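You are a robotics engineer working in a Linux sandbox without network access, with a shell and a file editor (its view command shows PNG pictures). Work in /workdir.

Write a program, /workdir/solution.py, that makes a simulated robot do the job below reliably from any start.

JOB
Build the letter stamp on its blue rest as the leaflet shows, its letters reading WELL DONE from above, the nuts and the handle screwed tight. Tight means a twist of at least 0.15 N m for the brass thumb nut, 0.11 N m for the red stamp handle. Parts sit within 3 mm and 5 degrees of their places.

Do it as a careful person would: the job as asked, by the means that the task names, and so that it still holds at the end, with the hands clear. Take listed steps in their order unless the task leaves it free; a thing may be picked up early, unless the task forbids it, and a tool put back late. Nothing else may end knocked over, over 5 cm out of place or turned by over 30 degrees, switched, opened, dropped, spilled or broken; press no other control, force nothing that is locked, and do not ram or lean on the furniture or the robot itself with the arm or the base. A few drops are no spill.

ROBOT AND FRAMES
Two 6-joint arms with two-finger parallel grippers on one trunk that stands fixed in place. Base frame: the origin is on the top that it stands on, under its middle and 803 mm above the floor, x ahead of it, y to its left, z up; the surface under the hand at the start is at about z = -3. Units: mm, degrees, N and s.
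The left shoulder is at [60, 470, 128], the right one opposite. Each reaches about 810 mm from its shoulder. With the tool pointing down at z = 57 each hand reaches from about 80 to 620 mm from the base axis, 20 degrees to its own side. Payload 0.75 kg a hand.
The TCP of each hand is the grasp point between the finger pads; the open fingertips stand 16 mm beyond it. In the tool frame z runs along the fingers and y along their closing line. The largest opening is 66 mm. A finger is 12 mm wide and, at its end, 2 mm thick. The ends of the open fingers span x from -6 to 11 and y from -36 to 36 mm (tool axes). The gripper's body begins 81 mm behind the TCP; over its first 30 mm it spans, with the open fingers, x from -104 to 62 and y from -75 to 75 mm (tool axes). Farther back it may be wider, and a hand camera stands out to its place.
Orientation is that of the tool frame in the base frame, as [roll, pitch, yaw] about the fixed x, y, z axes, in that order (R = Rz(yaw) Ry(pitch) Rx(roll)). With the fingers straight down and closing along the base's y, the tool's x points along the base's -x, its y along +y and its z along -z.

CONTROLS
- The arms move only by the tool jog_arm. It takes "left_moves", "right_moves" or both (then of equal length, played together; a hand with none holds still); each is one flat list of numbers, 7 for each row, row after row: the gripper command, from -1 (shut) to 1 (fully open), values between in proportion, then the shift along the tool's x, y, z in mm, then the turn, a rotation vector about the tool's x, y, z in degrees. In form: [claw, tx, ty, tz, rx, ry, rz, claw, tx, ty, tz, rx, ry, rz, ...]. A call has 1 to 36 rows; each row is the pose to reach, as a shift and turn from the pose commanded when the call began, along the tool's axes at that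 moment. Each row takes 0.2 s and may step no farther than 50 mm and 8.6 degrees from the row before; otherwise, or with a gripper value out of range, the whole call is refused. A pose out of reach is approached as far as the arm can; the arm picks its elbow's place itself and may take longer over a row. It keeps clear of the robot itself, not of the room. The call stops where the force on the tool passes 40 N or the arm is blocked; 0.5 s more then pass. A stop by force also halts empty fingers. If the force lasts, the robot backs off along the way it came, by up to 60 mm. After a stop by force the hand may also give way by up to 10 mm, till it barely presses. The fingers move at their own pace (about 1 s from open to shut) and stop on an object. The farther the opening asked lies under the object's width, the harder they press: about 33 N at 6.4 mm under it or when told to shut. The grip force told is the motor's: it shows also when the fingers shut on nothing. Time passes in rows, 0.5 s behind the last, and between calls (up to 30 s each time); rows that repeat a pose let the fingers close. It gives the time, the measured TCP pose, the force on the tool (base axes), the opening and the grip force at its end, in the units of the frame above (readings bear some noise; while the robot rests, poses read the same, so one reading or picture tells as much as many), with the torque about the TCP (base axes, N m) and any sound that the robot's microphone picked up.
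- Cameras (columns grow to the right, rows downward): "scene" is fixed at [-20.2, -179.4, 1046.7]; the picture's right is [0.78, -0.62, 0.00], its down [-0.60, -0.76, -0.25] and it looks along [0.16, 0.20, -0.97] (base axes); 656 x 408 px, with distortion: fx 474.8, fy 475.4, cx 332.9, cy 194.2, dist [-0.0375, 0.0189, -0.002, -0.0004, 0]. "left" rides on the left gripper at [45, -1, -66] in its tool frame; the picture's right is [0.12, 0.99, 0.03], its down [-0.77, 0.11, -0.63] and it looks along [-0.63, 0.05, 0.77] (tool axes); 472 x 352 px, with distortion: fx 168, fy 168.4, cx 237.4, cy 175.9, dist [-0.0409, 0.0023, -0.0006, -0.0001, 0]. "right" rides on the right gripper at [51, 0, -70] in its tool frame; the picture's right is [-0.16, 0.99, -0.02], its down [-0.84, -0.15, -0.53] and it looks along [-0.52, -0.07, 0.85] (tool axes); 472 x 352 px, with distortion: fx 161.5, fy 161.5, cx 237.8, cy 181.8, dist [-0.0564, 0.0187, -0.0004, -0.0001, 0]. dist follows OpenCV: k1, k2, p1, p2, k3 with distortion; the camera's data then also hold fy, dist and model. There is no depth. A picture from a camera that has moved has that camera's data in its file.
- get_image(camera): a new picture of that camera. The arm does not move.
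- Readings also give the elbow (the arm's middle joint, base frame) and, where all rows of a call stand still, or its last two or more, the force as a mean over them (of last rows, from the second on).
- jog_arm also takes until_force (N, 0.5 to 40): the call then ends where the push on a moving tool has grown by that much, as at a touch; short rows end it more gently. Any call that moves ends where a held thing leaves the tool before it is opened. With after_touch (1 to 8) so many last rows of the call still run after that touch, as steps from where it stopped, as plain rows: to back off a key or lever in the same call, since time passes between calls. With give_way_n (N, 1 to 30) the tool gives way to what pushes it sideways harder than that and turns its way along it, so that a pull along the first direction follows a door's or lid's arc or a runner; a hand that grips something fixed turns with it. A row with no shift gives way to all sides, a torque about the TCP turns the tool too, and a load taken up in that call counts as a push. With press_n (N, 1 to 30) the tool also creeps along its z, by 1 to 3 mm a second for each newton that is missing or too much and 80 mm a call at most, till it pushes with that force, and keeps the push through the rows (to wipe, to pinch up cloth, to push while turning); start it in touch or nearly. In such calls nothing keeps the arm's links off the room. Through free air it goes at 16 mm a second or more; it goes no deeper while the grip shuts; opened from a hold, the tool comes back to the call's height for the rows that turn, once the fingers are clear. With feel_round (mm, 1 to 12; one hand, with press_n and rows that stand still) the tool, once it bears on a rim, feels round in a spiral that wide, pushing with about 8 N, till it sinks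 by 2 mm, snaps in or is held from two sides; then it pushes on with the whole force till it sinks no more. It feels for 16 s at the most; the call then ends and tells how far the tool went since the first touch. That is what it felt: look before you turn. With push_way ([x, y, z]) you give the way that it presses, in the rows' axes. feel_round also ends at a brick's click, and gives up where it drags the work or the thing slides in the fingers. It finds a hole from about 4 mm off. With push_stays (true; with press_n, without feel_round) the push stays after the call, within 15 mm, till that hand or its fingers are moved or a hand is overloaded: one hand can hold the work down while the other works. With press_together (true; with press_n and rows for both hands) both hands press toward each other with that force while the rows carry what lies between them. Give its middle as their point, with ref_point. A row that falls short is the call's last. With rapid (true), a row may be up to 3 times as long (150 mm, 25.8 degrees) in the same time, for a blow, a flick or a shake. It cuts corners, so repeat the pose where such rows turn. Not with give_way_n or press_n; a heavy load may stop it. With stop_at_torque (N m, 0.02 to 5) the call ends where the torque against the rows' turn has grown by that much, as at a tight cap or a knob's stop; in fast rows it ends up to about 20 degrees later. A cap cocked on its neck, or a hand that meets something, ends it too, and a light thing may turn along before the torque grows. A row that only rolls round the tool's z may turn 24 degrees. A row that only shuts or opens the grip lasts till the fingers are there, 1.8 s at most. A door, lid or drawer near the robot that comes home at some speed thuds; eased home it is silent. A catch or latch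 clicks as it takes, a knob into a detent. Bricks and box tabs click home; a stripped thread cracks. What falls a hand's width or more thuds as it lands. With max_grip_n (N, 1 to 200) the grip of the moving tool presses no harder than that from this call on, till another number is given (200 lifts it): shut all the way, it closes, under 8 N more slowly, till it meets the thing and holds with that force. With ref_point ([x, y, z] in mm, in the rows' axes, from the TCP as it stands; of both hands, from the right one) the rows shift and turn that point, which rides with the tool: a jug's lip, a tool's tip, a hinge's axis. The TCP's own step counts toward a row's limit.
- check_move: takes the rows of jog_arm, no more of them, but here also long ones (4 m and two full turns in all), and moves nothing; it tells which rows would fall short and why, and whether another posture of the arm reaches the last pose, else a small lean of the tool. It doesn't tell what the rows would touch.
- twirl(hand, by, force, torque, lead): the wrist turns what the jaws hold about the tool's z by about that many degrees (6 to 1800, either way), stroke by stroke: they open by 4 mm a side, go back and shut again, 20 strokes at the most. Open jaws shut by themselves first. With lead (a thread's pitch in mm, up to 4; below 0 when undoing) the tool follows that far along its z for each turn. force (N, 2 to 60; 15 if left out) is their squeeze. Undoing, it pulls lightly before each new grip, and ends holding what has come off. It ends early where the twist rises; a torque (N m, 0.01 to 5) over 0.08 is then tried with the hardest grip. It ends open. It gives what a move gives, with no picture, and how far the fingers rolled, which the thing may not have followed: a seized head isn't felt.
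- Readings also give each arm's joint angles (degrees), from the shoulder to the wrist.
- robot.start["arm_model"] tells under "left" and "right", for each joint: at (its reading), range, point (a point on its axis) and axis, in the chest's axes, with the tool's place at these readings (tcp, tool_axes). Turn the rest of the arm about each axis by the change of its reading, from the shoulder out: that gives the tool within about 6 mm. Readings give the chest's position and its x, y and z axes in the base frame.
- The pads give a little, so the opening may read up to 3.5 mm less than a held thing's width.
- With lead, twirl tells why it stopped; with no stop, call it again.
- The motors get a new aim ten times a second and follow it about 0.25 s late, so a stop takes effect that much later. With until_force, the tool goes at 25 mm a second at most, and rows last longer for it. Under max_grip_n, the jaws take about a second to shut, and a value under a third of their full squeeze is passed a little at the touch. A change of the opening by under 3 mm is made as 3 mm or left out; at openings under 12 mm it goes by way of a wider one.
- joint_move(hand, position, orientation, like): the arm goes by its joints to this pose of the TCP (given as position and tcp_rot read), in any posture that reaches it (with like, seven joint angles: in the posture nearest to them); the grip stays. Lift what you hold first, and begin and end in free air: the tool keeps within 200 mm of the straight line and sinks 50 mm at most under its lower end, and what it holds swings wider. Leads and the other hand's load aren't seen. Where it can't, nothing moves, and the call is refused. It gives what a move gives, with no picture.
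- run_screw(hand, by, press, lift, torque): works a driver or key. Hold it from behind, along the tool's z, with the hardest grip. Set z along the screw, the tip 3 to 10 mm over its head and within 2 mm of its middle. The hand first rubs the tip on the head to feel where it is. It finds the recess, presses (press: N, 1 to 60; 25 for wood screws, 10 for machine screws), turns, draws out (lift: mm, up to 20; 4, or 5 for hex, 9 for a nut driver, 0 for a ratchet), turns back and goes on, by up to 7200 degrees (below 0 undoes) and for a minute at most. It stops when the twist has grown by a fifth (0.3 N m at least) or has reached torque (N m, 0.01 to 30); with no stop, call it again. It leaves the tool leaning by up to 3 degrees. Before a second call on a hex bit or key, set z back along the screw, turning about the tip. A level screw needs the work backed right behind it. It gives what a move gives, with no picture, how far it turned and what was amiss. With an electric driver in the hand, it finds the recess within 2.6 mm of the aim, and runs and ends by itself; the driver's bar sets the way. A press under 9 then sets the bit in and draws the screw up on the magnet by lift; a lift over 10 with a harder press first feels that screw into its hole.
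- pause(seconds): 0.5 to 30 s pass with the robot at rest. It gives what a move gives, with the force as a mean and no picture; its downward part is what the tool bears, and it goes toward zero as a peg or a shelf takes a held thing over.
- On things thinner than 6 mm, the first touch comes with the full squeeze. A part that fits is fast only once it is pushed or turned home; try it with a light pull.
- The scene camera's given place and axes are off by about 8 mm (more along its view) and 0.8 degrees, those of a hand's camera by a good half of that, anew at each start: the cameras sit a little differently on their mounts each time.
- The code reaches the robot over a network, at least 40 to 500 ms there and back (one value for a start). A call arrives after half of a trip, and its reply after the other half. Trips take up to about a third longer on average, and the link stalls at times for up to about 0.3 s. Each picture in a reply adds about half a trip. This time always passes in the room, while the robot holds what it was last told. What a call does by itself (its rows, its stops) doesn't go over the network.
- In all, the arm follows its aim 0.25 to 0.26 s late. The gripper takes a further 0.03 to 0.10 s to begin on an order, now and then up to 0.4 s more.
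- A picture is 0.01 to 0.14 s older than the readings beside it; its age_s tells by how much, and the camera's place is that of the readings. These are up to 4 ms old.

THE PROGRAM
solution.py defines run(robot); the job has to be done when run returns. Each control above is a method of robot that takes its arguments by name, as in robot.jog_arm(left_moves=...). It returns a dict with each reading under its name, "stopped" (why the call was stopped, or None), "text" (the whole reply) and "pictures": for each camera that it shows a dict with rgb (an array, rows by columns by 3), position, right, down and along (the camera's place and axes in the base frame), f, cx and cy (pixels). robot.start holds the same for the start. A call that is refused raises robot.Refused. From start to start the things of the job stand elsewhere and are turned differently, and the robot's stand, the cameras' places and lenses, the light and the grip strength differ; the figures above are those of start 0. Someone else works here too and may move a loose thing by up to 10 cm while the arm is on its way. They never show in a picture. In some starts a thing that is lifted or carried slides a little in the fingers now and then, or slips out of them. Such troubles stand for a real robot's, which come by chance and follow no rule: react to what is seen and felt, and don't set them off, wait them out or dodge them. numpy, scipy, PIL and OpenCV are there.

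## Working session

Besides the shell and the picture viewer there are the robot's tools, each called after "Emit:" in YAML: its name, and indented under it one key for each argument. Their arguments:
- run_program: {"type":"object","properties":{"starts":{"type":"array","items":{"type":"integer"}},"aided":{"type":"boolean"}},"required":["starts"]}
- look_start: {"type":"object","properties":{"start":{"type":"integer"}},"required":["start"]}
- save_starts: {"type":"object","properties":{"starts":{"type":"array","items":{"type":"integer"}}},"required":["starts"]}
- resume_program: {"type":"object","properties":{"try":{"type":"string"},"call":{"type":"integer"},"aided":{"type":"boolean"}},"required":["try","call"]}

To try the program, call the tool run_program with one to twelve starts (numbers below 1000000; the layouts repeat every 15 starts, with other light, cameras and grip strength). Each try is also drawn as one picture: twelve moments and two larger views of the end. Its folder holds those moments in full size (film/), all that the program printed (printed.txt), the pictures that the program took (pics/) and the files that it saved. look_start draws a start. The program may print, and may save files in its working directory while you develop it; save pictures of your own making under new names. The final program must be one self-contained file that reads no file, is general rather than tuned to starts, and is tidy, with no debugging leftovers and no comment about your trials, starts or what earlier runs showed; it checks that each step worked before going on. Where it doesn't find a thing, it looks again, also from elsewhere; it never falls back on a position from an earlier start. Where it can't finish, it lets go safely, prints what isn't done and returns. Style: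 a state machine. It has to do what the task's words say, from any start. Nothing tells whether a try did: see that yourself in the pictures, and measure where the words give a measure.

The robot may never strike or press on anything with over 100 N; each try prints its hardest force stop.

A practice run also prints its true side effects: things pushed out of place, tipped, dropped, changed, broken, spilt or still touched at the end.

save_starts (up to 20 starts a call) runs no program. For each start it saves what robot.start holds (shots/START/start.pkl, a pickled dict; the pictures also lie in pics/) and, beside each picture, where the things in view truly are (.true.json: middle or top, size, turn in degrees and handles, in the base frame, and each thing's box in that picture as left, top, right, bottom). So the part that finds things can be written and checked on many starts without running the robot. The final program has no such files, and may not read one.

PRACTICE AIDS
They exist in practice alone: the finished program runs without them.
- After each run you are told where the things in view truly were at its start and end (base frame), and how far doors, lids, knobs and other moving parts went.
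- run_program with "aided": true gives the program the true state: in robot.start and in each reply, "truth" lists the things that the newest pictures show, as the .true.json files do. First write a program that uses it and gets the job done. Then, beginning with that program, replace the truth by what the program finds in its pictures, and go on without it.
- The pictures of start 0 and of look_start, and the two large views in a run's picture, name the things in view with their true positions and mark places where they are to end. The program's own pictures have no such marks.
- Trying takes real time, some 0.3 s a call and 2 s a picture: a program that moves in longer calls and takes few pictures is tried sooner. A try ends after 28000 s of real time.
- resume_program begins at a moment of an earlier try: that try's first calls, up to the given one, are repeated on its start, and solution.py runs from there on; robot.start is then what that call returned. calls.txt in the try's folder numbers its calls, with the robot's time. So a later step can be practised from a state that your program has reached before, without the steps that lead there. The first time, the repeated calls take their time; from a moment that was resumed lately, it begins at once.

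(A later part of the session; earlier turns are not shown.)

```bash
cd /workdir && ls . src dev && wc -l src/*.py dev/*.py && cat src/a_geom.py src/b_parts.py
```

```text
.:
dev
pics
runs
shots
solution.py
src
start0
v

dev:
base0.py
build.py
c1.py
crop.py
f1.py
f2.py
f3.py
fit0.py
g1.py
k1.py
k2.py
kin0.py
l1.py
l2.py
lib.py
m1.py
m2.pkl
m2.py
m3.py
mont.py
plot.py
t.py
x1.py
x2.py
x3.py
x4.py
xb.py

src:
a_geom.py
b_parts.py
c_belief.py
d_things.py
e_view.py
f_hand.py
  211 src/a_geom.py
   93 src/b_parts.py
   63 src/c_belief.py
  134 src/d_things.py
  136 src/e_view.py
  124 src/f_hand.py
   38 dev/base0.py
    4 dev/build.py
   29 dev/c1.py
   12 dev/crop.py
   10 dev/f1.py
   14 dev/f2.py
   54 dev/f3.py
  107 dev/fit0.py
   20 dev/g1.py
   36 dev/k1.py
   48 dev/k2.py
   24 dev/kin0.py
   13 dev/l1.py
    6 dev/l2.py
   11 dev/lib.py
   13 dev/m1.py
   45 dev/m2.py
   20 dev/m3.py
   13 dev/mont.py
   18 dev/plot.py
   14 dev/t.py
   28 dev/x1.py
    7 dev/x2.py
   40 dev/x3.py
   62 dev/x4.py
   68 dev/xb.py
 1515 total
import itertools

import cv2
import numpy as np
from scipy import ndimage, optimize
from scipy.spatial import ConvexHull
from scipy.spatial.transform import Rotation


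# ---------------------------------------------------------------- geometry

def turn(vector):
    """Rotation matrix of a rotation vector in degrees."""
    return cv2.Rodrigues(np.radians(np.asarray(vector, float)))[0]


def turn_of(matrix):
    axis = np.array([matrix[2, 1] - matrix[1, 2], matrix[0, 2] - matrix[2, 0], matrix[1, 0] - matrix[0, 1]])
    angle = np.arctan2(norm(axis), np.trace(matrix[:3, :3]) - 1)
    if angle > 3:
        return Rotation.from_matrix(matrix[:3, :3]).as_rotvec(degrees=True)
    return unit(axis) * np.degrees(angle)


def pose(place=(0, 0, 0), rotation=None):
    matrix = np.eye(4)
    matrix[:3, 3] = place
    if rotation is not None:
        matrix[:3, :3] = rotation
    return matrix


def flat(x=0.0, y=0.0, z=0.0, yaw=0.0):
    return pose((x, y, z), turn((0, 0, yaw)))


def nudge(six):
    """The pose for a shift (mm) and a rotation vector (degrees)."""
    return pose(six[:3], turn(six[3:6]))


def six_of(matrix):
    return np.r_[matrix[:3, 3], turn_of(matrix)]


def inv(matrix):
    return pose(-matrix[:3, :3].T @ matrix[:3, 3], matrix[:3, :3].T)


def apply(matrix, points):
    return np.asarray(points, float) @ matrix[:3, :3].T + matrix[:3, 3]


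def yaw_of(matrix):
    return np.degrees(np.arctan2(matrix[1, 0], matrix[0, 0]))


def tilt_of(matrix):
    return np.degrees(np.arccos(np.clip(matrix[2, 2], -1, 1)))


def wrap(angle, period=360.0):
    return (angle + period / 2) % period - period / 2


def norm(vector):
    return np.linalg.norm(vector, axis=-1)


def unit(vector):
    return vector / np.maximum(norm(vector), 1e-9)[..., None]


class Picture:
    """One camera image with its lens; points are given in the camera's axes."""

    def __init__(self, data):
        self.rgb = np.asarray(data["rgb"], np.float32)
        self.height, self.width = self.rgb.shape[:2]
        self.focal = np.array([data["f"], data.get("fy", data["f"])], float)
        self.centre = np.array([data["cx"], data["cy"]], float)
        self.dist = np.array(data.get("dist", np.zeros(5)), float)
        axes = np.array([data["right"], data["down"], data["along"]], float).T
        self.told = pose(data["position"], Rotation.from_matrix(axes).as_matrix())
        smooth = cv2.blur(self.rgb, (3, 1))
        self.faint = 1.0 + 1.5 * np.median(norm(smooth[1:] - smooth[:-1]))

    def project(self, points):
        depth = np.maximum(points[..., 2], 1.0)
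        x, y = points[..., 0] / depth, points[..., 1] / depth
        k1, k2, p1, p2, k3 = self.dist
        r2 = np.minimum(x * x + y * y, 4.5)
        gain = 1 + r2 * (k1 + r2 * (k2 + r2 * k3))
        u = x * gain + 2 * p1 * x * y + p2 * (r2 + 2 * x * x)
        v = y * gain + p1 * (r2 + 2 * y * y) + 2 * p2 * x * y
        return np.stack([u, v], -1) * self.focal + self.centre

    def rays(self, pixels):
        lens = np.array([[self.focal[0], 0, self.centre[0]], [0, self.focal[1], self.centre[1]], [0, 0, 1]])
        stop = (cv2.TERM_CRITERIA_COUNT, 30, 0)
        pixels = np.asarray(pixels, float).reshape(-1, 1, 2)
        flat_rays = cv2.undistortPointsIter(pixels, lens, self.dist, None, None, stop)[:, 0]
        return np.c_[flat_rays, np.ones(len(flat_rays))]

    def inside(self, pixels, margin=2):
        return ((pixels >= margin) & (pixels <= np.array([self.width, self.height]) - 1 - margin)).all(-1)

    def sample(self, pixels, image=None):
        """Values of the image at a two-dimensional array of pixels."""
        image = self.rgb if image is None else image
        spots = np.clip(pixels, -5, 2000).astype(np.float32)
        return cv2.remap(image, spots, None, cv2.INTER_CUBIC, borderMode=cv2.BORDER_REPLICATE)


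# ------------------------------------------------------------------ shapes

ANY = (0.0, 0.0, 0.0)


def rectangle(length, width, x=0.0, y=0.0):
    return np.array([[1, -1], [1, 1], [-1, 1], [-1, -1]]) * [length / 2, width / 2] + [x, y]


def polygon(diameter, x=0.0, y=0.0, sides=16):
    angles = np.arange(sides) * 2 * np.pi / sides
    return np.c_[np.cos(angles), np.sin(angles)] * diameter / 2 / np.cos(np.pi / sides) + [x, y]


class Shape:
    """Points along a rigid thing's edges, and the convex solids that can hide them.

    An edge point has a direction, the normals of its two faces, and a tint: the mix of
    colours that falls off across its outline (ANY where that is not known).
    """

    def __init__(self, spacing=3.0):
        self.spacing = spacing
        self.rows, self.solids, self.balls = [], [], []

    def edge(self, start, end, face, other, tint, outline_only=False):
        count = max(1, int(norm(end - start) / self.spacing + 0.37))
        for share in (np.arange(count) + 0.8) / (count + 0.6):
            self.rows.append(np.r_[start + share * (end - start), unit(end - start), face, other, tint, outline_only])

    def prism(self, corners, low, high, tint=ANY, foot=True, creases=True, edges=True):
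        up = np.array([0.0, 0, 1])
        sides = np.roll(corners, -1, 0) - corners
        normals = unit(np.c_[sides[:, 1], -sides[:, 0], np.zeros(len(sides))])
        for i, (a, b) in enumerate(zip(corners, np.roll(corners, -1, 0)) if edges else ()):
            self.edge(np.r_[a, high], np.r_[b, high], up, normals[i], tint, not creases)
            self.edge(np.r_[a, low], np.r_[a, high], normals[i - 1], normals[i], tint, not creases or len(corners) > 4)
            if foot:
                self.edge(np.r_[a, low], np.r_[b, low], normals[i], -up, tint, not creases)
        limits = np.r_[(normals[:, :2] * corners).sum(1), high, -low]
        self.solids.append((np.vstack([normals, up, -up]), limits))

    def hole(self, corners, high, tint=ANY):
        for a, b in zip(corners, np.roll(corners, -1, 0)):
            wall = unit(np.array([a[1] - b[1], b[0] - a[0], 0]))
            self.edge(np.r_[b, high], np.r_[a, high], np.array([0.0, 0, 1]), wall, tint)

    def lump(self, corners):
        planes = np.unique(ConvexHull(corners).equations.round(4), axis=0)
        self.solids.append((planes[:, :3], -planes[:, 3]))

    def ball(self, height, radii, tint=ANY):
        self.balls.append((np.array([0.0, 0, height]), np.array(radii, float), tint))

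    def done(self):
        self.rows = np.array(self.rows)
        return self

    def seen_from(self, eye):
        """Edge points, their directions and tints, and which of them face the eye.

        Each direction is signed so that the thing lies to its left, seen from the eye.
        """
        points, along, face, other, tint = (self.rows[:, i:i + 3] for i in range(0, 15, 3))
        sight = eye - points
        first, second = (sight * face).sum(1) > 0, (sight * other).sum(1) > 0
        facing = np.where(self.rows[:, 15] > 0, first ^ second, first | second)
        along = along * np.where(first, 1, -1)[:, None]
        plain = first & second & ((face[:, 2] < 0.9) | (tint.sum(1) < 0.9))
        tint = tint * ~plain[:, None]
        for middle, radii, ball_tint in self.balls:
            view = (eye - middle) / radii
            across = unit(np.cross(view, [0.3, 1, 0.1]))
            angles = np.linspace(0, 2 * np.pi, 48, endpoint=False)[:, None]
            ring = np.cos(angles) * across + np.sin(angles) * np.cross(unit(view), across)
            rim = view / (view @ view) + ring * np.sqrt(max(1 - 1 / (view @ view), 0))
            points = np.vstack([points, middle + rim * radii])
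            along = np.vstack([along, unit(np.cross(view, ring) * radii)])
            tint = np.vstack([tint, np.tile(ball_tint, (48, 1))])
            facing = np.r_[facing, np.ones(48, bool)]
        return points, along, tint, facing

    def hides(self, eye, points, grown=-0.1):
        """Which of the points lie behind this shape, grown by so much, seen from the eye."""
        sight = eye - points
        hidden = np.zeros(len(points), bool)
        for normals, limits in self.solids:
            speed = sight @ normals.T + 1e-9
            reach = (limits + grown - points @ normals.T) / speed
            enter = np.where(speed < 0, reach, 0).max(1)
            leave = np.where(speed > 0, reach, 1).min(1)
            hidden |= np.maximum(enter, 0) < leave
        for middle, radii, _ in self.balls:
            start, way = (points - middle) / (radii + grown), sight / (radii + grown)
            share = np.clip(-(start * way).sum(1) / (way * way).sum(1), 0, 1)
            hidden |= norm(start + share[:, None] * way) < 1
        return hidden


# The parts at their nominal size, in mm. Each part's origin is the middle of its underside.
REST_LENGTH, REST_WIDTH, REST_FLOOR = 176.67, 84.01, 7.29
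LEDGE_FROM, LEDGE_TO, LEDGE_WIDTH, LEDGE_TOP = 50.36, 74.34, 60.02, 15.25
WALL_THICK, WALL_TOP = 3.06, 21.22
FRAME_LENGTH, FRAME_WIDTH, FRAME_THICK = 144.00, 55.58, 9.67
SLOT_WIDTH, SLOT_PITCH, ROW_PITCH = 14.44, 20.09, 32.58
STUD_AT, STUD_WIDTH, STUD_TOP, COLLAR_WIDTH, COLLAR_TOP = 57.49, 5.44, 37.17, 9.34, 20.89
PLATE_LENGTH, PLATE_WIDTH, PLATE_THICK, PLATE_HOLE, PLATE_STUD_TOP = 143.85, 53.42, 8.66, 7.09, 15.88
HEAD_WIDTH, STEM_WIDTH, STEM_TOP, BLOCK_TOP = 16.84, 13.20, 14.06, 25.05
NUT_WIDTH, NUT_TOP, NUT_HOLE = 21.36, 12.40, 7.56
NECK_WIDTH, KNOB_WIDTH, KNOB_AT, HANDLE_TOP = 20.70, 31.52, 36.22, 42.31

PALE, DARK = (0.1, 0.3, 0.9), (-0.6, -0.6, -0.3)
BLUE, RED, BRIGHT = (-0.8, -0.1, 0.6), (0.45, -0.9, 0.0), (0.6, 0.6, 0.5)


def slot_place(row, column):
    """The middle of a slot in the frame's axes: x runs along the words, y up the letters."""
    return (column - 1.5) * SLOT_PITCH, (0.5 - row) * ROW_PITCH


def rest_shape():
    shape = Shape()
    shape.prism(rectangle(REST_LENGTH, REST_WIDTH), 0, REST_FLOOR, BLUE)
    length, middle = LEDGE_TO - LEDGE_FROM, (LEDGE_TO + LEDGE_FROM) / 2
    for end in (-1, 1):
        shape.prism(rectangle(length, LEDGE_WIDTH, end * middle), REST_FLOOR, LEDGE_TOP)
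        shape.prism(rectangle(WALL_THICK, LEDGE_WIDTH + 2 * WALL_THICK, end * (LEDGE_TO + WALL_THICK / 2)),
                    REST_FLOOR, WALL_TOP)
        for side in (-1, 1):
            shape.prism(rectangle(length, WALL_THICK, end * middle, side * (LEDGE_WIDTH + WALL_THICK) / 2),
                        REST_FLOOR, WALL_TOP)
    return shape.done()


def frame_shape():
    shape = Shape()
    shape.prism(rectangle(FRAME_LENGTH, FRAME_WIDTH), 0, FRAME_THICK, PALE)
    for row, column in itertools.product(range(2), range(4)):
        shape.hole(rectangle(SLOT_WIDTH, SLOT_WIDTH, *slot_place(row, column)), FRAME_THICK, PALE)
    for x in (-STUD_AT, STUD_AT):
        shape.prism(polygon(COLLAR_WIDTH, x, sides=12), FRAME_THICK, COLLAR_TOP, foot=False)
        shape.prism(polygon(STUD_WIDTH, x, sides=12), COLLAR_TOP, STUD_TOP, foot=False)
    return shape.done()


def plate_shape():
    shape = Shape()
    shape.prism(rectangle(PLATE_LENGTH, PLATE_WIDTH), 0, PLATE_THICK)
    for x in (-STUD_AT, STUD_AT):
        shape.hole(polygon(PLATE_HOLE, x, sides=12), PLATE_THICK)
    shape.prism(polygon(STUD_WIDTH, sides=12), PLATE_THICK, PLATE_STUD_TOP, PALE, creases=False)
    return shape.done()


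def block_shape():
    shape = Shape(2.0)
    shape.prism(rectangle(HEAD_WIDTH, HEAD_WIDTH), STEM_TOP, BLOCK_TOP)
    shape.prism(rectangle(STEM_WIDTH, STEM_WIDTH), 0, STEM_TOP)
    return shape.done()


def nut_shape():
    shape = Shape(2.0)
    shape.prism(polygon(NUT_WIDTH, sides=10), 0, NUT_TOP)
    shape.hole(polygon(NUT_HOLE, sides=10), NUT_TOP)
    return shape.done()


def handle_shape():
    shape = Shape(2.0)
    shape.prism(polygon(NECK_WIDTH), 0, KNOB_AT, RED)
    shape.ball(KNOB_AT, (KNOB_WIDTH / 2, KNOB_WIDTH / 2, HANDLE_TOP - KNOB_AT), RED)
    return shape.done()


def finger_shape(opening):
    """Both fingers in the tool's axes: three straight outline edges each, and their bulk."""
    shape = Shape(4.0)
    tip, heel, root = np.array([[8.4, -0.25, 16.0], [-1.55, -0.25, 16.0], [-23.7, 5.95, -44.2]])
    nail, back = np.array([[8.4, 1.8, 16.0], [17.2, 21.85, -29.2]])
    blade = [tip, heel, root, nail, (-1.5, 1.5, 16), (20, 6, -44), (20, 28, -44), (-23.5, 28, -44)]
    knuckle = [(x, y, z) for x, z in ((19, -36), (33, -52), (33, -80), (-30, -80), (-23, -44)) for y in (6, 45)]
    for side in (-1, 1):
        def placed(points):
            return np.add(points, (0, opening / 2, 0)) * (1, side, 1)
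        for start, end in ((root, heel), (heel, tip), (nail, back)):
            shape.edge(*placed([end, start])[::side], (1, 0, 0), (-1, 0, 0), DARK)
        shape.lump(placed(blade))
        shape.lump(placed(knuckle))
    return shape.done()
```

```bash
cd /workdir && cat src/c_belief.py src/d_things.py src/e_view.py
```

```text
# ------------------------------------------------------------------ belief

class Belief:
    """One Gaussian over all that is only roughly known: the arms' errors, the cameras'
    mounts, the parts' common scale and each thing's pose. Entries are kept by key."""

    def __init__(self):
        self.mean, self.cov, self.slots = np.zeros(0), np.zeros((0, 0)), {}
        self.asked = set()

    def __getitem__(self, key):
        self.asked.add(key)
        return self.mean[self.slots[key]]

    def reset(self, key, spread):
        """Start the entry afresh: zero, give or take the spread."""
        if key not in self.slots:
            self.slots[key] = len(self.mean) + np.arange(len(spread))
            self.mean = np.pad(self.mean, (0, len(spread)))
            self.cov = np.pad(self.cov, (0, len(spread)))
        self.fade(key, spread, 0.0)

    def fade(self, key, spread, kept):
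        """Forget all but a share of what was learnt about the entry."""
        slot = self.slots[key]
        self.mean[slot] *= kept
        self.cov[slot] *= kept
        self.cov[:, slot] *= kept
        self.loosen(key, np.multiply(spread, np.sqrt(1 - kept ** 2)))

    def loosen(self, key, spread):
        slot = self.slots[key]
        self.cov[slot, slot] += np.square(spread)

    def slope(self, function):
        """The function's value and its derivative by the entries that it reads."""
        self.asked = set()
        value = function()
        slope = np.zeros((len(value), len(self.mean)))
        for i in np.concatenate([self.slots[key] for key in self.asked]):
            self.mean[i] += 0.01
            slope[:, i] = (function() - value) / 0.01
            self.mean[i] -= 0.01
        return value, slope

    def learn(self, function, weight, pull, floor):
        """Take in that the function's value is about zero (an iterated Kalman step).

        weight and pull are the measurement's normal equations, floor its least error.
        """
        before = self.mean.copy()
        for _ in range(4):
            value, slope = self.slope(function)
            spread = slope @ self.cov @ slope.T + np.diag(np.square(floor))
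            gain = self.cov @ slope.T @ np.linalg.inv(np.eye(len(value)) + weight @ spread)
            after = before + gain @ (pull - weight @ (value + slope @ (before - self.mean)))
            change, self.mean = abs(after - self.mean).max(), after
            if change < 0.5:
                break
        self.cov = self.cov - gain @ weight @ slope @ self.cov
        self.cov = (self.cov + self.cov.T) / 2


class Thing:
    """A part whose pose is kept relative to what carries it: the table, a part or a hand."""

    def __init__(self, belief, name, shape):
        self.belief, self.name, self.shape = belief, name, shape
        self.carrier, self.seat, self.offset = None, np.zeros(3), np.eye(4)

    def scale(self):
        return 1 + self.belief["scale"][0] / 100

    def pose(self):
        return self.carrier.pose() @ pose(self.seat * self.scale()) @ self.offset @ nudge(self.belief[self])

    def point(self, x=0.0, y=0.0, z=0.0):
        """The pose of a point of the part, given in nominal mm."""
        return self.pose() @ pose(np.multiply((x, y, z), self.scale()))

    def put(self, carrier, seat, offset, spread):
        self.carrier, self.seat, self.offset = carrier, np.array(seat, float), offset
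        self.belief.reset(self, spread)


class Table:
    def __init__(self, belief):
        self.belief = belief
        belief.reset(self, [4.0])

    def pose(self):
        return flat(z=self.belief[self][0] - 4.0)


class Fingers:
    """A hand's fingers as a thing to be seen."""

    name = "fingers"

    def __init__(self, hand):
        self.pose, self.shape = hand.pose, finger_shape(hand.opening)

    @staticmethod
    def scale():
        return 1.0


class Linkage:
    """The kinematics of one arm, from its told model."""

    JOINTS = [0, 1, 3, 4, 5, 6]

    def __init__(self, model, chest):
        self.at, self.range, points, axes = (np.array(model[key], float)[self.JOINTS]
                                             for key in ("at", "range", "point", "axis"))
        self.points, self.axes = points + chest, unit(axes)
        self.tool = pose(np.add(model["tcp"], chest), Rotation.from_matrix(np.transpose(model["tool_axes"])).as_matrix())

    def chain(self, angles):
        """The tool's pose, and each joint's axis and a point on it."""
        rotation, shift, axes, points = np.eye(3), np.zeros(3), [], []
        for axis, point, angle in zip(self.axes, self.points, angles - self.at):
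            axes.append(rotation @ axis)
            points.append(rotation @ point + shift)
            rotation = rotation @ turn(axis * angle)
            shift = points[-1] - rotation @ point
        return pose(shift, rotation) @ self.tool, np.array(axes), np.array(points)

    def slope(self, angles):
        """The tool's pose, and its shift and turn for a degree of each joint."""
        tool, axes, points = self.chain(angles)
        return tool, np.vstack([np.radians(np.cross(axes, tool[:3, 3] - points).T), axes.T])

    def load(self, angles):
        """Roughly the torque of the arm's own weight at each joint, in N m."""
        tool, axes, points = self.chain(angles)
        torques = np.zeros(6)
        for joint, end in ((1, points[2]), (2, points[4]), (4, tool[:3, 3])):
            lever = (points[joint] + end) / 2 - points[:joint + 1]
            torques[:joint + 1] += 0.0075 * (lever[:, 0] * axes[:joint + 1, 1] - lever[:, 1] * axes[:joint + 1, 0])
        return torques

    def solve(self, goal, angles):
        """Joint angles near the given ones that reach the goal, or None; the last joint is left free."""
        weights = np.array([1, 1, 1, 4, 4, 4.0])
        for _ in range(60):
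            tool, slope = self.slope(angles)
            miss = np.r_[goal[:3, 3] - tool[:3, 3], turn_of(goal @ inv(tool))] * weights
            if norm(miss) < 0.003:
                return angles
            slope = slope * weights[:, None]
            step = np.linalg.solve(slope.T @ slope + 0.01 * np.eye(6), slope.T @ miss)
            angles = angles + step * min(1, 20 / abs(step).max())
            angles[:5] = np.clip(angles[:5], *self.range[:5].T)
        return None


class Arm:
    """Where a hand and its camera truly are: the readings, corrected by the believed errors."""

    PLAY = (0.25, 0.25, 0.25, 0.1, 0.1, 0.1)

    def __init__(self, belief, side, start):
        self.belief, self.side = belief, side
        self.linkage = Linkage(start["arm_model"][side], np.round(start["chest position"]))
        belief.reset((side, "joints"), (0.9, 0.9, 0.9, 2.4, 1.5, 2.2))
        belief.reset((side, "sag"), (0.001, 0.15, 0.2, 0.4, 0.4, 0.001))
        belief.reset((side, "stand"), (3.0, 3.0, 2.5, 0.5, 0.5, 0.3))
        belief.reset((side, "mount"), (3.0, 3.0, 8.0, 0.4, 0.4, 0.4))
        belief.reset((side, "play"), self.PLAY)
        self.read = None
        self.take(start)
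        self.mount = inv(self.read) @ Picture(start["pictures"][side]).told

    def take(self, reply):
        """Take over the readings of a reply."""
        rotation = Rotation.from_euler("xyz", reply[self.side + "_tcp_rot"], degrees=True).as_matrix()
        before, self.read = self.read, pose(reply[self.side + "_position"], rotation)
        told = np.array(reply[self.side + "_joint angles"], float)[Linkage.JOINTS]
        solved = self.linkage.solve(self.read, told)
        self.angles = told if solved is None or abs(solved - told).max() > 1 else solved
        self.load = self.linkage.load(self.angles)
        self.opening = reply[self.side + "_width"]
        if before is not None:
            travel = norm(six_of(inv(before) @ self.read) * (1, 1, 1, 2, 2, 2))
            self.belief.fade((self.side, "play"), self.PLAY, np.exp(-travel / 60))

    def pose(self, angles=None):
        angles, load = (self.angles, self.load) if angles is None else (angles, self.linkage.load(angles))
        joints, sag, stand, play = (self.belief[self.side, key] for key in ("joints", "sag", "stand", "play"))
        shoulder = pose(self.linkage.points[0])
        return shoulder @ nudge(stand) @ inv(shoulder) @ self.linkage.chain(angles + joints + sag * load)[0] @ nudge(play)

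    def camera(self):
        return self.pose() @ self.mount @ nudge(self.belief[self.side, "mount"])


# ------------------------------------------------------------------ seeing

GAMMA = 2.2


class Edges:
    """A thing's edge points in a picture, and the picture's contrast across each of them.

    slope tells how far each point moves across its edge, in pixels, when the thing shifts
    (mm) or turns (degrees) in the camera's axes or grows (percent).
    """

    def __init__(self, view, thing, placed, scale):
        picture = self.picture = view.picture
        points, along, tint, seen = thing.shape.seen_from(inv(placed)[:3, 3] / scale)
        arms = points @ placed[:3, :3].T * scale
        spots = arms + placed[:3, 3]
        pixels = picture.project(spots)
        keep = np.flatnonzero(seen & (spots[:, 2] > 20) & picture.inside(pixels, 4))
        if thing is not view.fingers:
            keep = keep[~thing.shape.hides(inv(placed)[:3, 3] / scale, points[keep])]
            keep = keep[~view.hidden(spots[keep], thing)]
        self.keep, self.pixels, self.tint, spots, arms = keep, pixels[keep], tint[keep], spots[keep], arms[keep]
        self.along = unit(picture.project(spots + 0.2 * along[keep] @ placed[:3, :3].T) - self.pixels)
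        self.across = np.c_[-self.along[:, 1], self.along[:, 0]]
        shift = ((picture.project(spots[:, None] + 0.01 * np.eye(3)) - self.pixels[:, None]) * self.across[:, None]).sum(2) * 100
        self.shift = shift
        self.slope = np.c_[shift, np.radians(np.cross(arms, shift)), (shift * arms).sum(1) / 100]
        apart = self.pixels[None] - self.pixels[:, None]
        gap, lengthwise = (abs((apart * way[:, None]).sum(2)) for way in (self.across, self.along))
        crowded = (gap > 0.5) & (gap < 2.2) & (lengthwise < 4) & (abs(self.along @ self.along.T) > 0.95)
        self.trust = np.where(crowded.any(1), 0.2, 1.0)

    def scan(self, reach):
        steps = np.arange(-reach - 0.5, reach + 0.6, 0.5)
        line = self.pixels[:, None] + steps[:, None] * self.across[:, None]
        values = sum(self.picture.sample(line + aside * self.along[:, None]) for aside in (-1.3, 0, 1.3)) / 3
        if reach < 6:  # A blurred edge is steepest at its true place only in linear light.
            level = values.mean(1, keepdims=True) + 10
            values = level / GAMMA * (np.maximum(values + 10, 0) / level) ** GAMMA
        fall = values[:, :-2] - values[:, 2:]
        self.contrast = np.where(self.tint.any(1)[:, None], np.maximum((fall * self.tint[:, None]).sum(2), 0), 0.7 * norm(fall))
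        self.steps, self.reach = steps[1:-1], reach
        self.strength = self.contrast ** 2 / (self.contrast ** 2 + self.picture.faint ** 2)

    def search(self, mean, cov, prior_mean, prior_weight, chance):
        """The change of pose that puts most points on contrast, by narrowing random draws."""
        strength = (self.strength + 0.5 * self.contrast / (self.contrast + 25)) * np.sqrt(self.trust)[:, None]
        best = mean
        for _ in range(7):
            blur = np.sqrt(np.median(((self.slope @ cov) * self.slope).sum(1))) / 2
            wide = ndimage.maximum_filter1d(strength, 1 + 2 * int(blur), axis=1)
            wide = ndimage.gaussian_filter1d(wide, blur + 0.5, axis=1)
            draws = mean + chance.standard_normal((1500, 7)) @ np.linalg.cholesky(cov + 1e-6 * np.eye(7)).T
            places = np.clip(np.rint((draws @ self.slope.T + self.reach) * 2).astype(int), 0, len(self.steps) - 1)
            off = draws - prior_mean
            score = wide[np.arange(len(wide)), places].sum(1) - 0.3 * ((off @ prior_weight) * off).sum(1)
            order = np.argsort(-score)[:30]
            best, mean, cov = draws[order[:5]].mean(0), draws[order].mean(0), np.cov(draws[order].T) * 1.3
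            if blur < 0.3:
                break
        return best

    def match(self, expected, tolerance):
        """For each point the offset of the clearest edge near the expected one, and its weight."""
        before, here, after = self.contrast[:, :-2], self.contrast[:, 1:-1], self.contrast[:, 2:]
        places = self.steps[1:-1] + np.clip(0.25 * (before - after) / np.minimum(before - 2 * here + after, -1e-6), -1, 1)
        score = (here >= before) * (here > after) * np.sqrt(here) * np.exp(-0.5 * ((places - expected[:, None]) / tolerance) ** 2)
        pick = np.arange(len(score)), score.argmax(1)
        near = np.maximum(0, 1 - ((places[pick] - expected) / (2 * tolerance)) ** 2) ** 2
        return places[pick], self.strength[:, 1:-1][pick] * near * (score[pick] > 0) * self.trust


class Fit:
    """A thing's pose in a camera's axes that best explains the picture, given the belief."""

    FLOOR = np.array([0.06, 0.06, 0.15, 0.15, 0.15, 0.1, 0.15])
    PIXEL_ERROR = 0.4

    def __init__(self, view, thing):
        self.view, self.thing = view, thing
        self.placed, self.scale = inv(view.camera()) @ thing.pose(), thing.scale()
        self.count, self.support, self.surprise = 0, 0.0, 0.0
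        slope = view.belief.slope(self.miss)[1]
        cov = slope @ view.belief.cov @ slope.T + np.diag(self.FLOOR ** 2)
        prior_weight, moved = np.linalg.inv(cov), np.zeros(7)
        for share in (1.0, 0.2, 0.0):
            edges = self.edges = Edges(view, thing, self.placed, self.scale)
            if len(edges.pixels) < 10:
                return
            doubt = share * np.sqrt(np.percentile(((edges.slope @ cov) * edges.slope).sum(1), 90))
            edges.scan(int(min(3.5 * doubt + 4, 50)))
            step = np.zeros(7)
            if doubt > 0.9:
                step = edges.search(step, cov * (1.3 * share) ** 2, -moved, prior_weight, view.chance)
            for tolerance in (1.5, 1.0, 0.7, 0.6) if share else (0.7, 0.6):
                offsets, weights = edges.match(edges.slope @ step, tolerance)
                weighted = edges.slope.T * weights / self.PIXEL_ERROR ** 2
                self.weight = weighted @ edges.slope
                step = np.linalg.solve(self.weight + prior_weight, weighted @ offsets - prior_weight @ moved)
            self.pull = weighted @ offsets - self.weight @ step
            self.placed = pose(self.placed[:3, 3] + step[:3], turn(step[3:6]) @ self.placed[:3, :3])
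            self.scale *= 1 + step[6] / 100
            moved += step
        self.offsets, self.weights = offsets - edges.slope @ step, weights
        self.count, self.support = edges.trust.sum(), weights.sum() / edges.trust.sum()
        self.surprise = np.sqrt(moved @ prior_weight @ moved)

    def miss(self):
        """How the believed pose and scale differ from the fitted ones."""
        believed = inv(self.view.camera()) @ self.thing.pose()
        return np.r_[believed[:3, 3] - self.placed[:3, 3], turn_of(believed[:3, :3] @ self.placed[:3, :3].T),
                     100 * (self.thing.scale() / self.scale - 1)]

    def accept(self):
        self.view.belief.learn(self.miss, self.weight, self.pull, self.FLOOR)


class View:
    """A picture from a hand's camera; it holds until that hand moves."""

    def __init__(self, arm, data, things):
        self.belief, self.camera, self.things = arm.belief, arm.camera, things
        self.picture, self.fingers = Picture(data), Fingers(arm)
        self.chance = np.random.default_rng(0)

    def hidden(self, spots, looked_for):
        """Which points, in the camera's axes, lie behind the fingers or another thing."""
        hidden, camera = np.zeros(len(spots), bool), self.camera()
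        for thing in [self.fingers] + [thing for thing in self.things if thing.carrier and thing is not looked_for]:
            back = inv(thing.pose()) @ camera
            hidden |= thing.shape.hides(back[:3, 3] / thing.scale(), apply(back, spots) / thing.scale(),
                                        1.0 if thing is self.fingers else -0.3)
        return hidden
```

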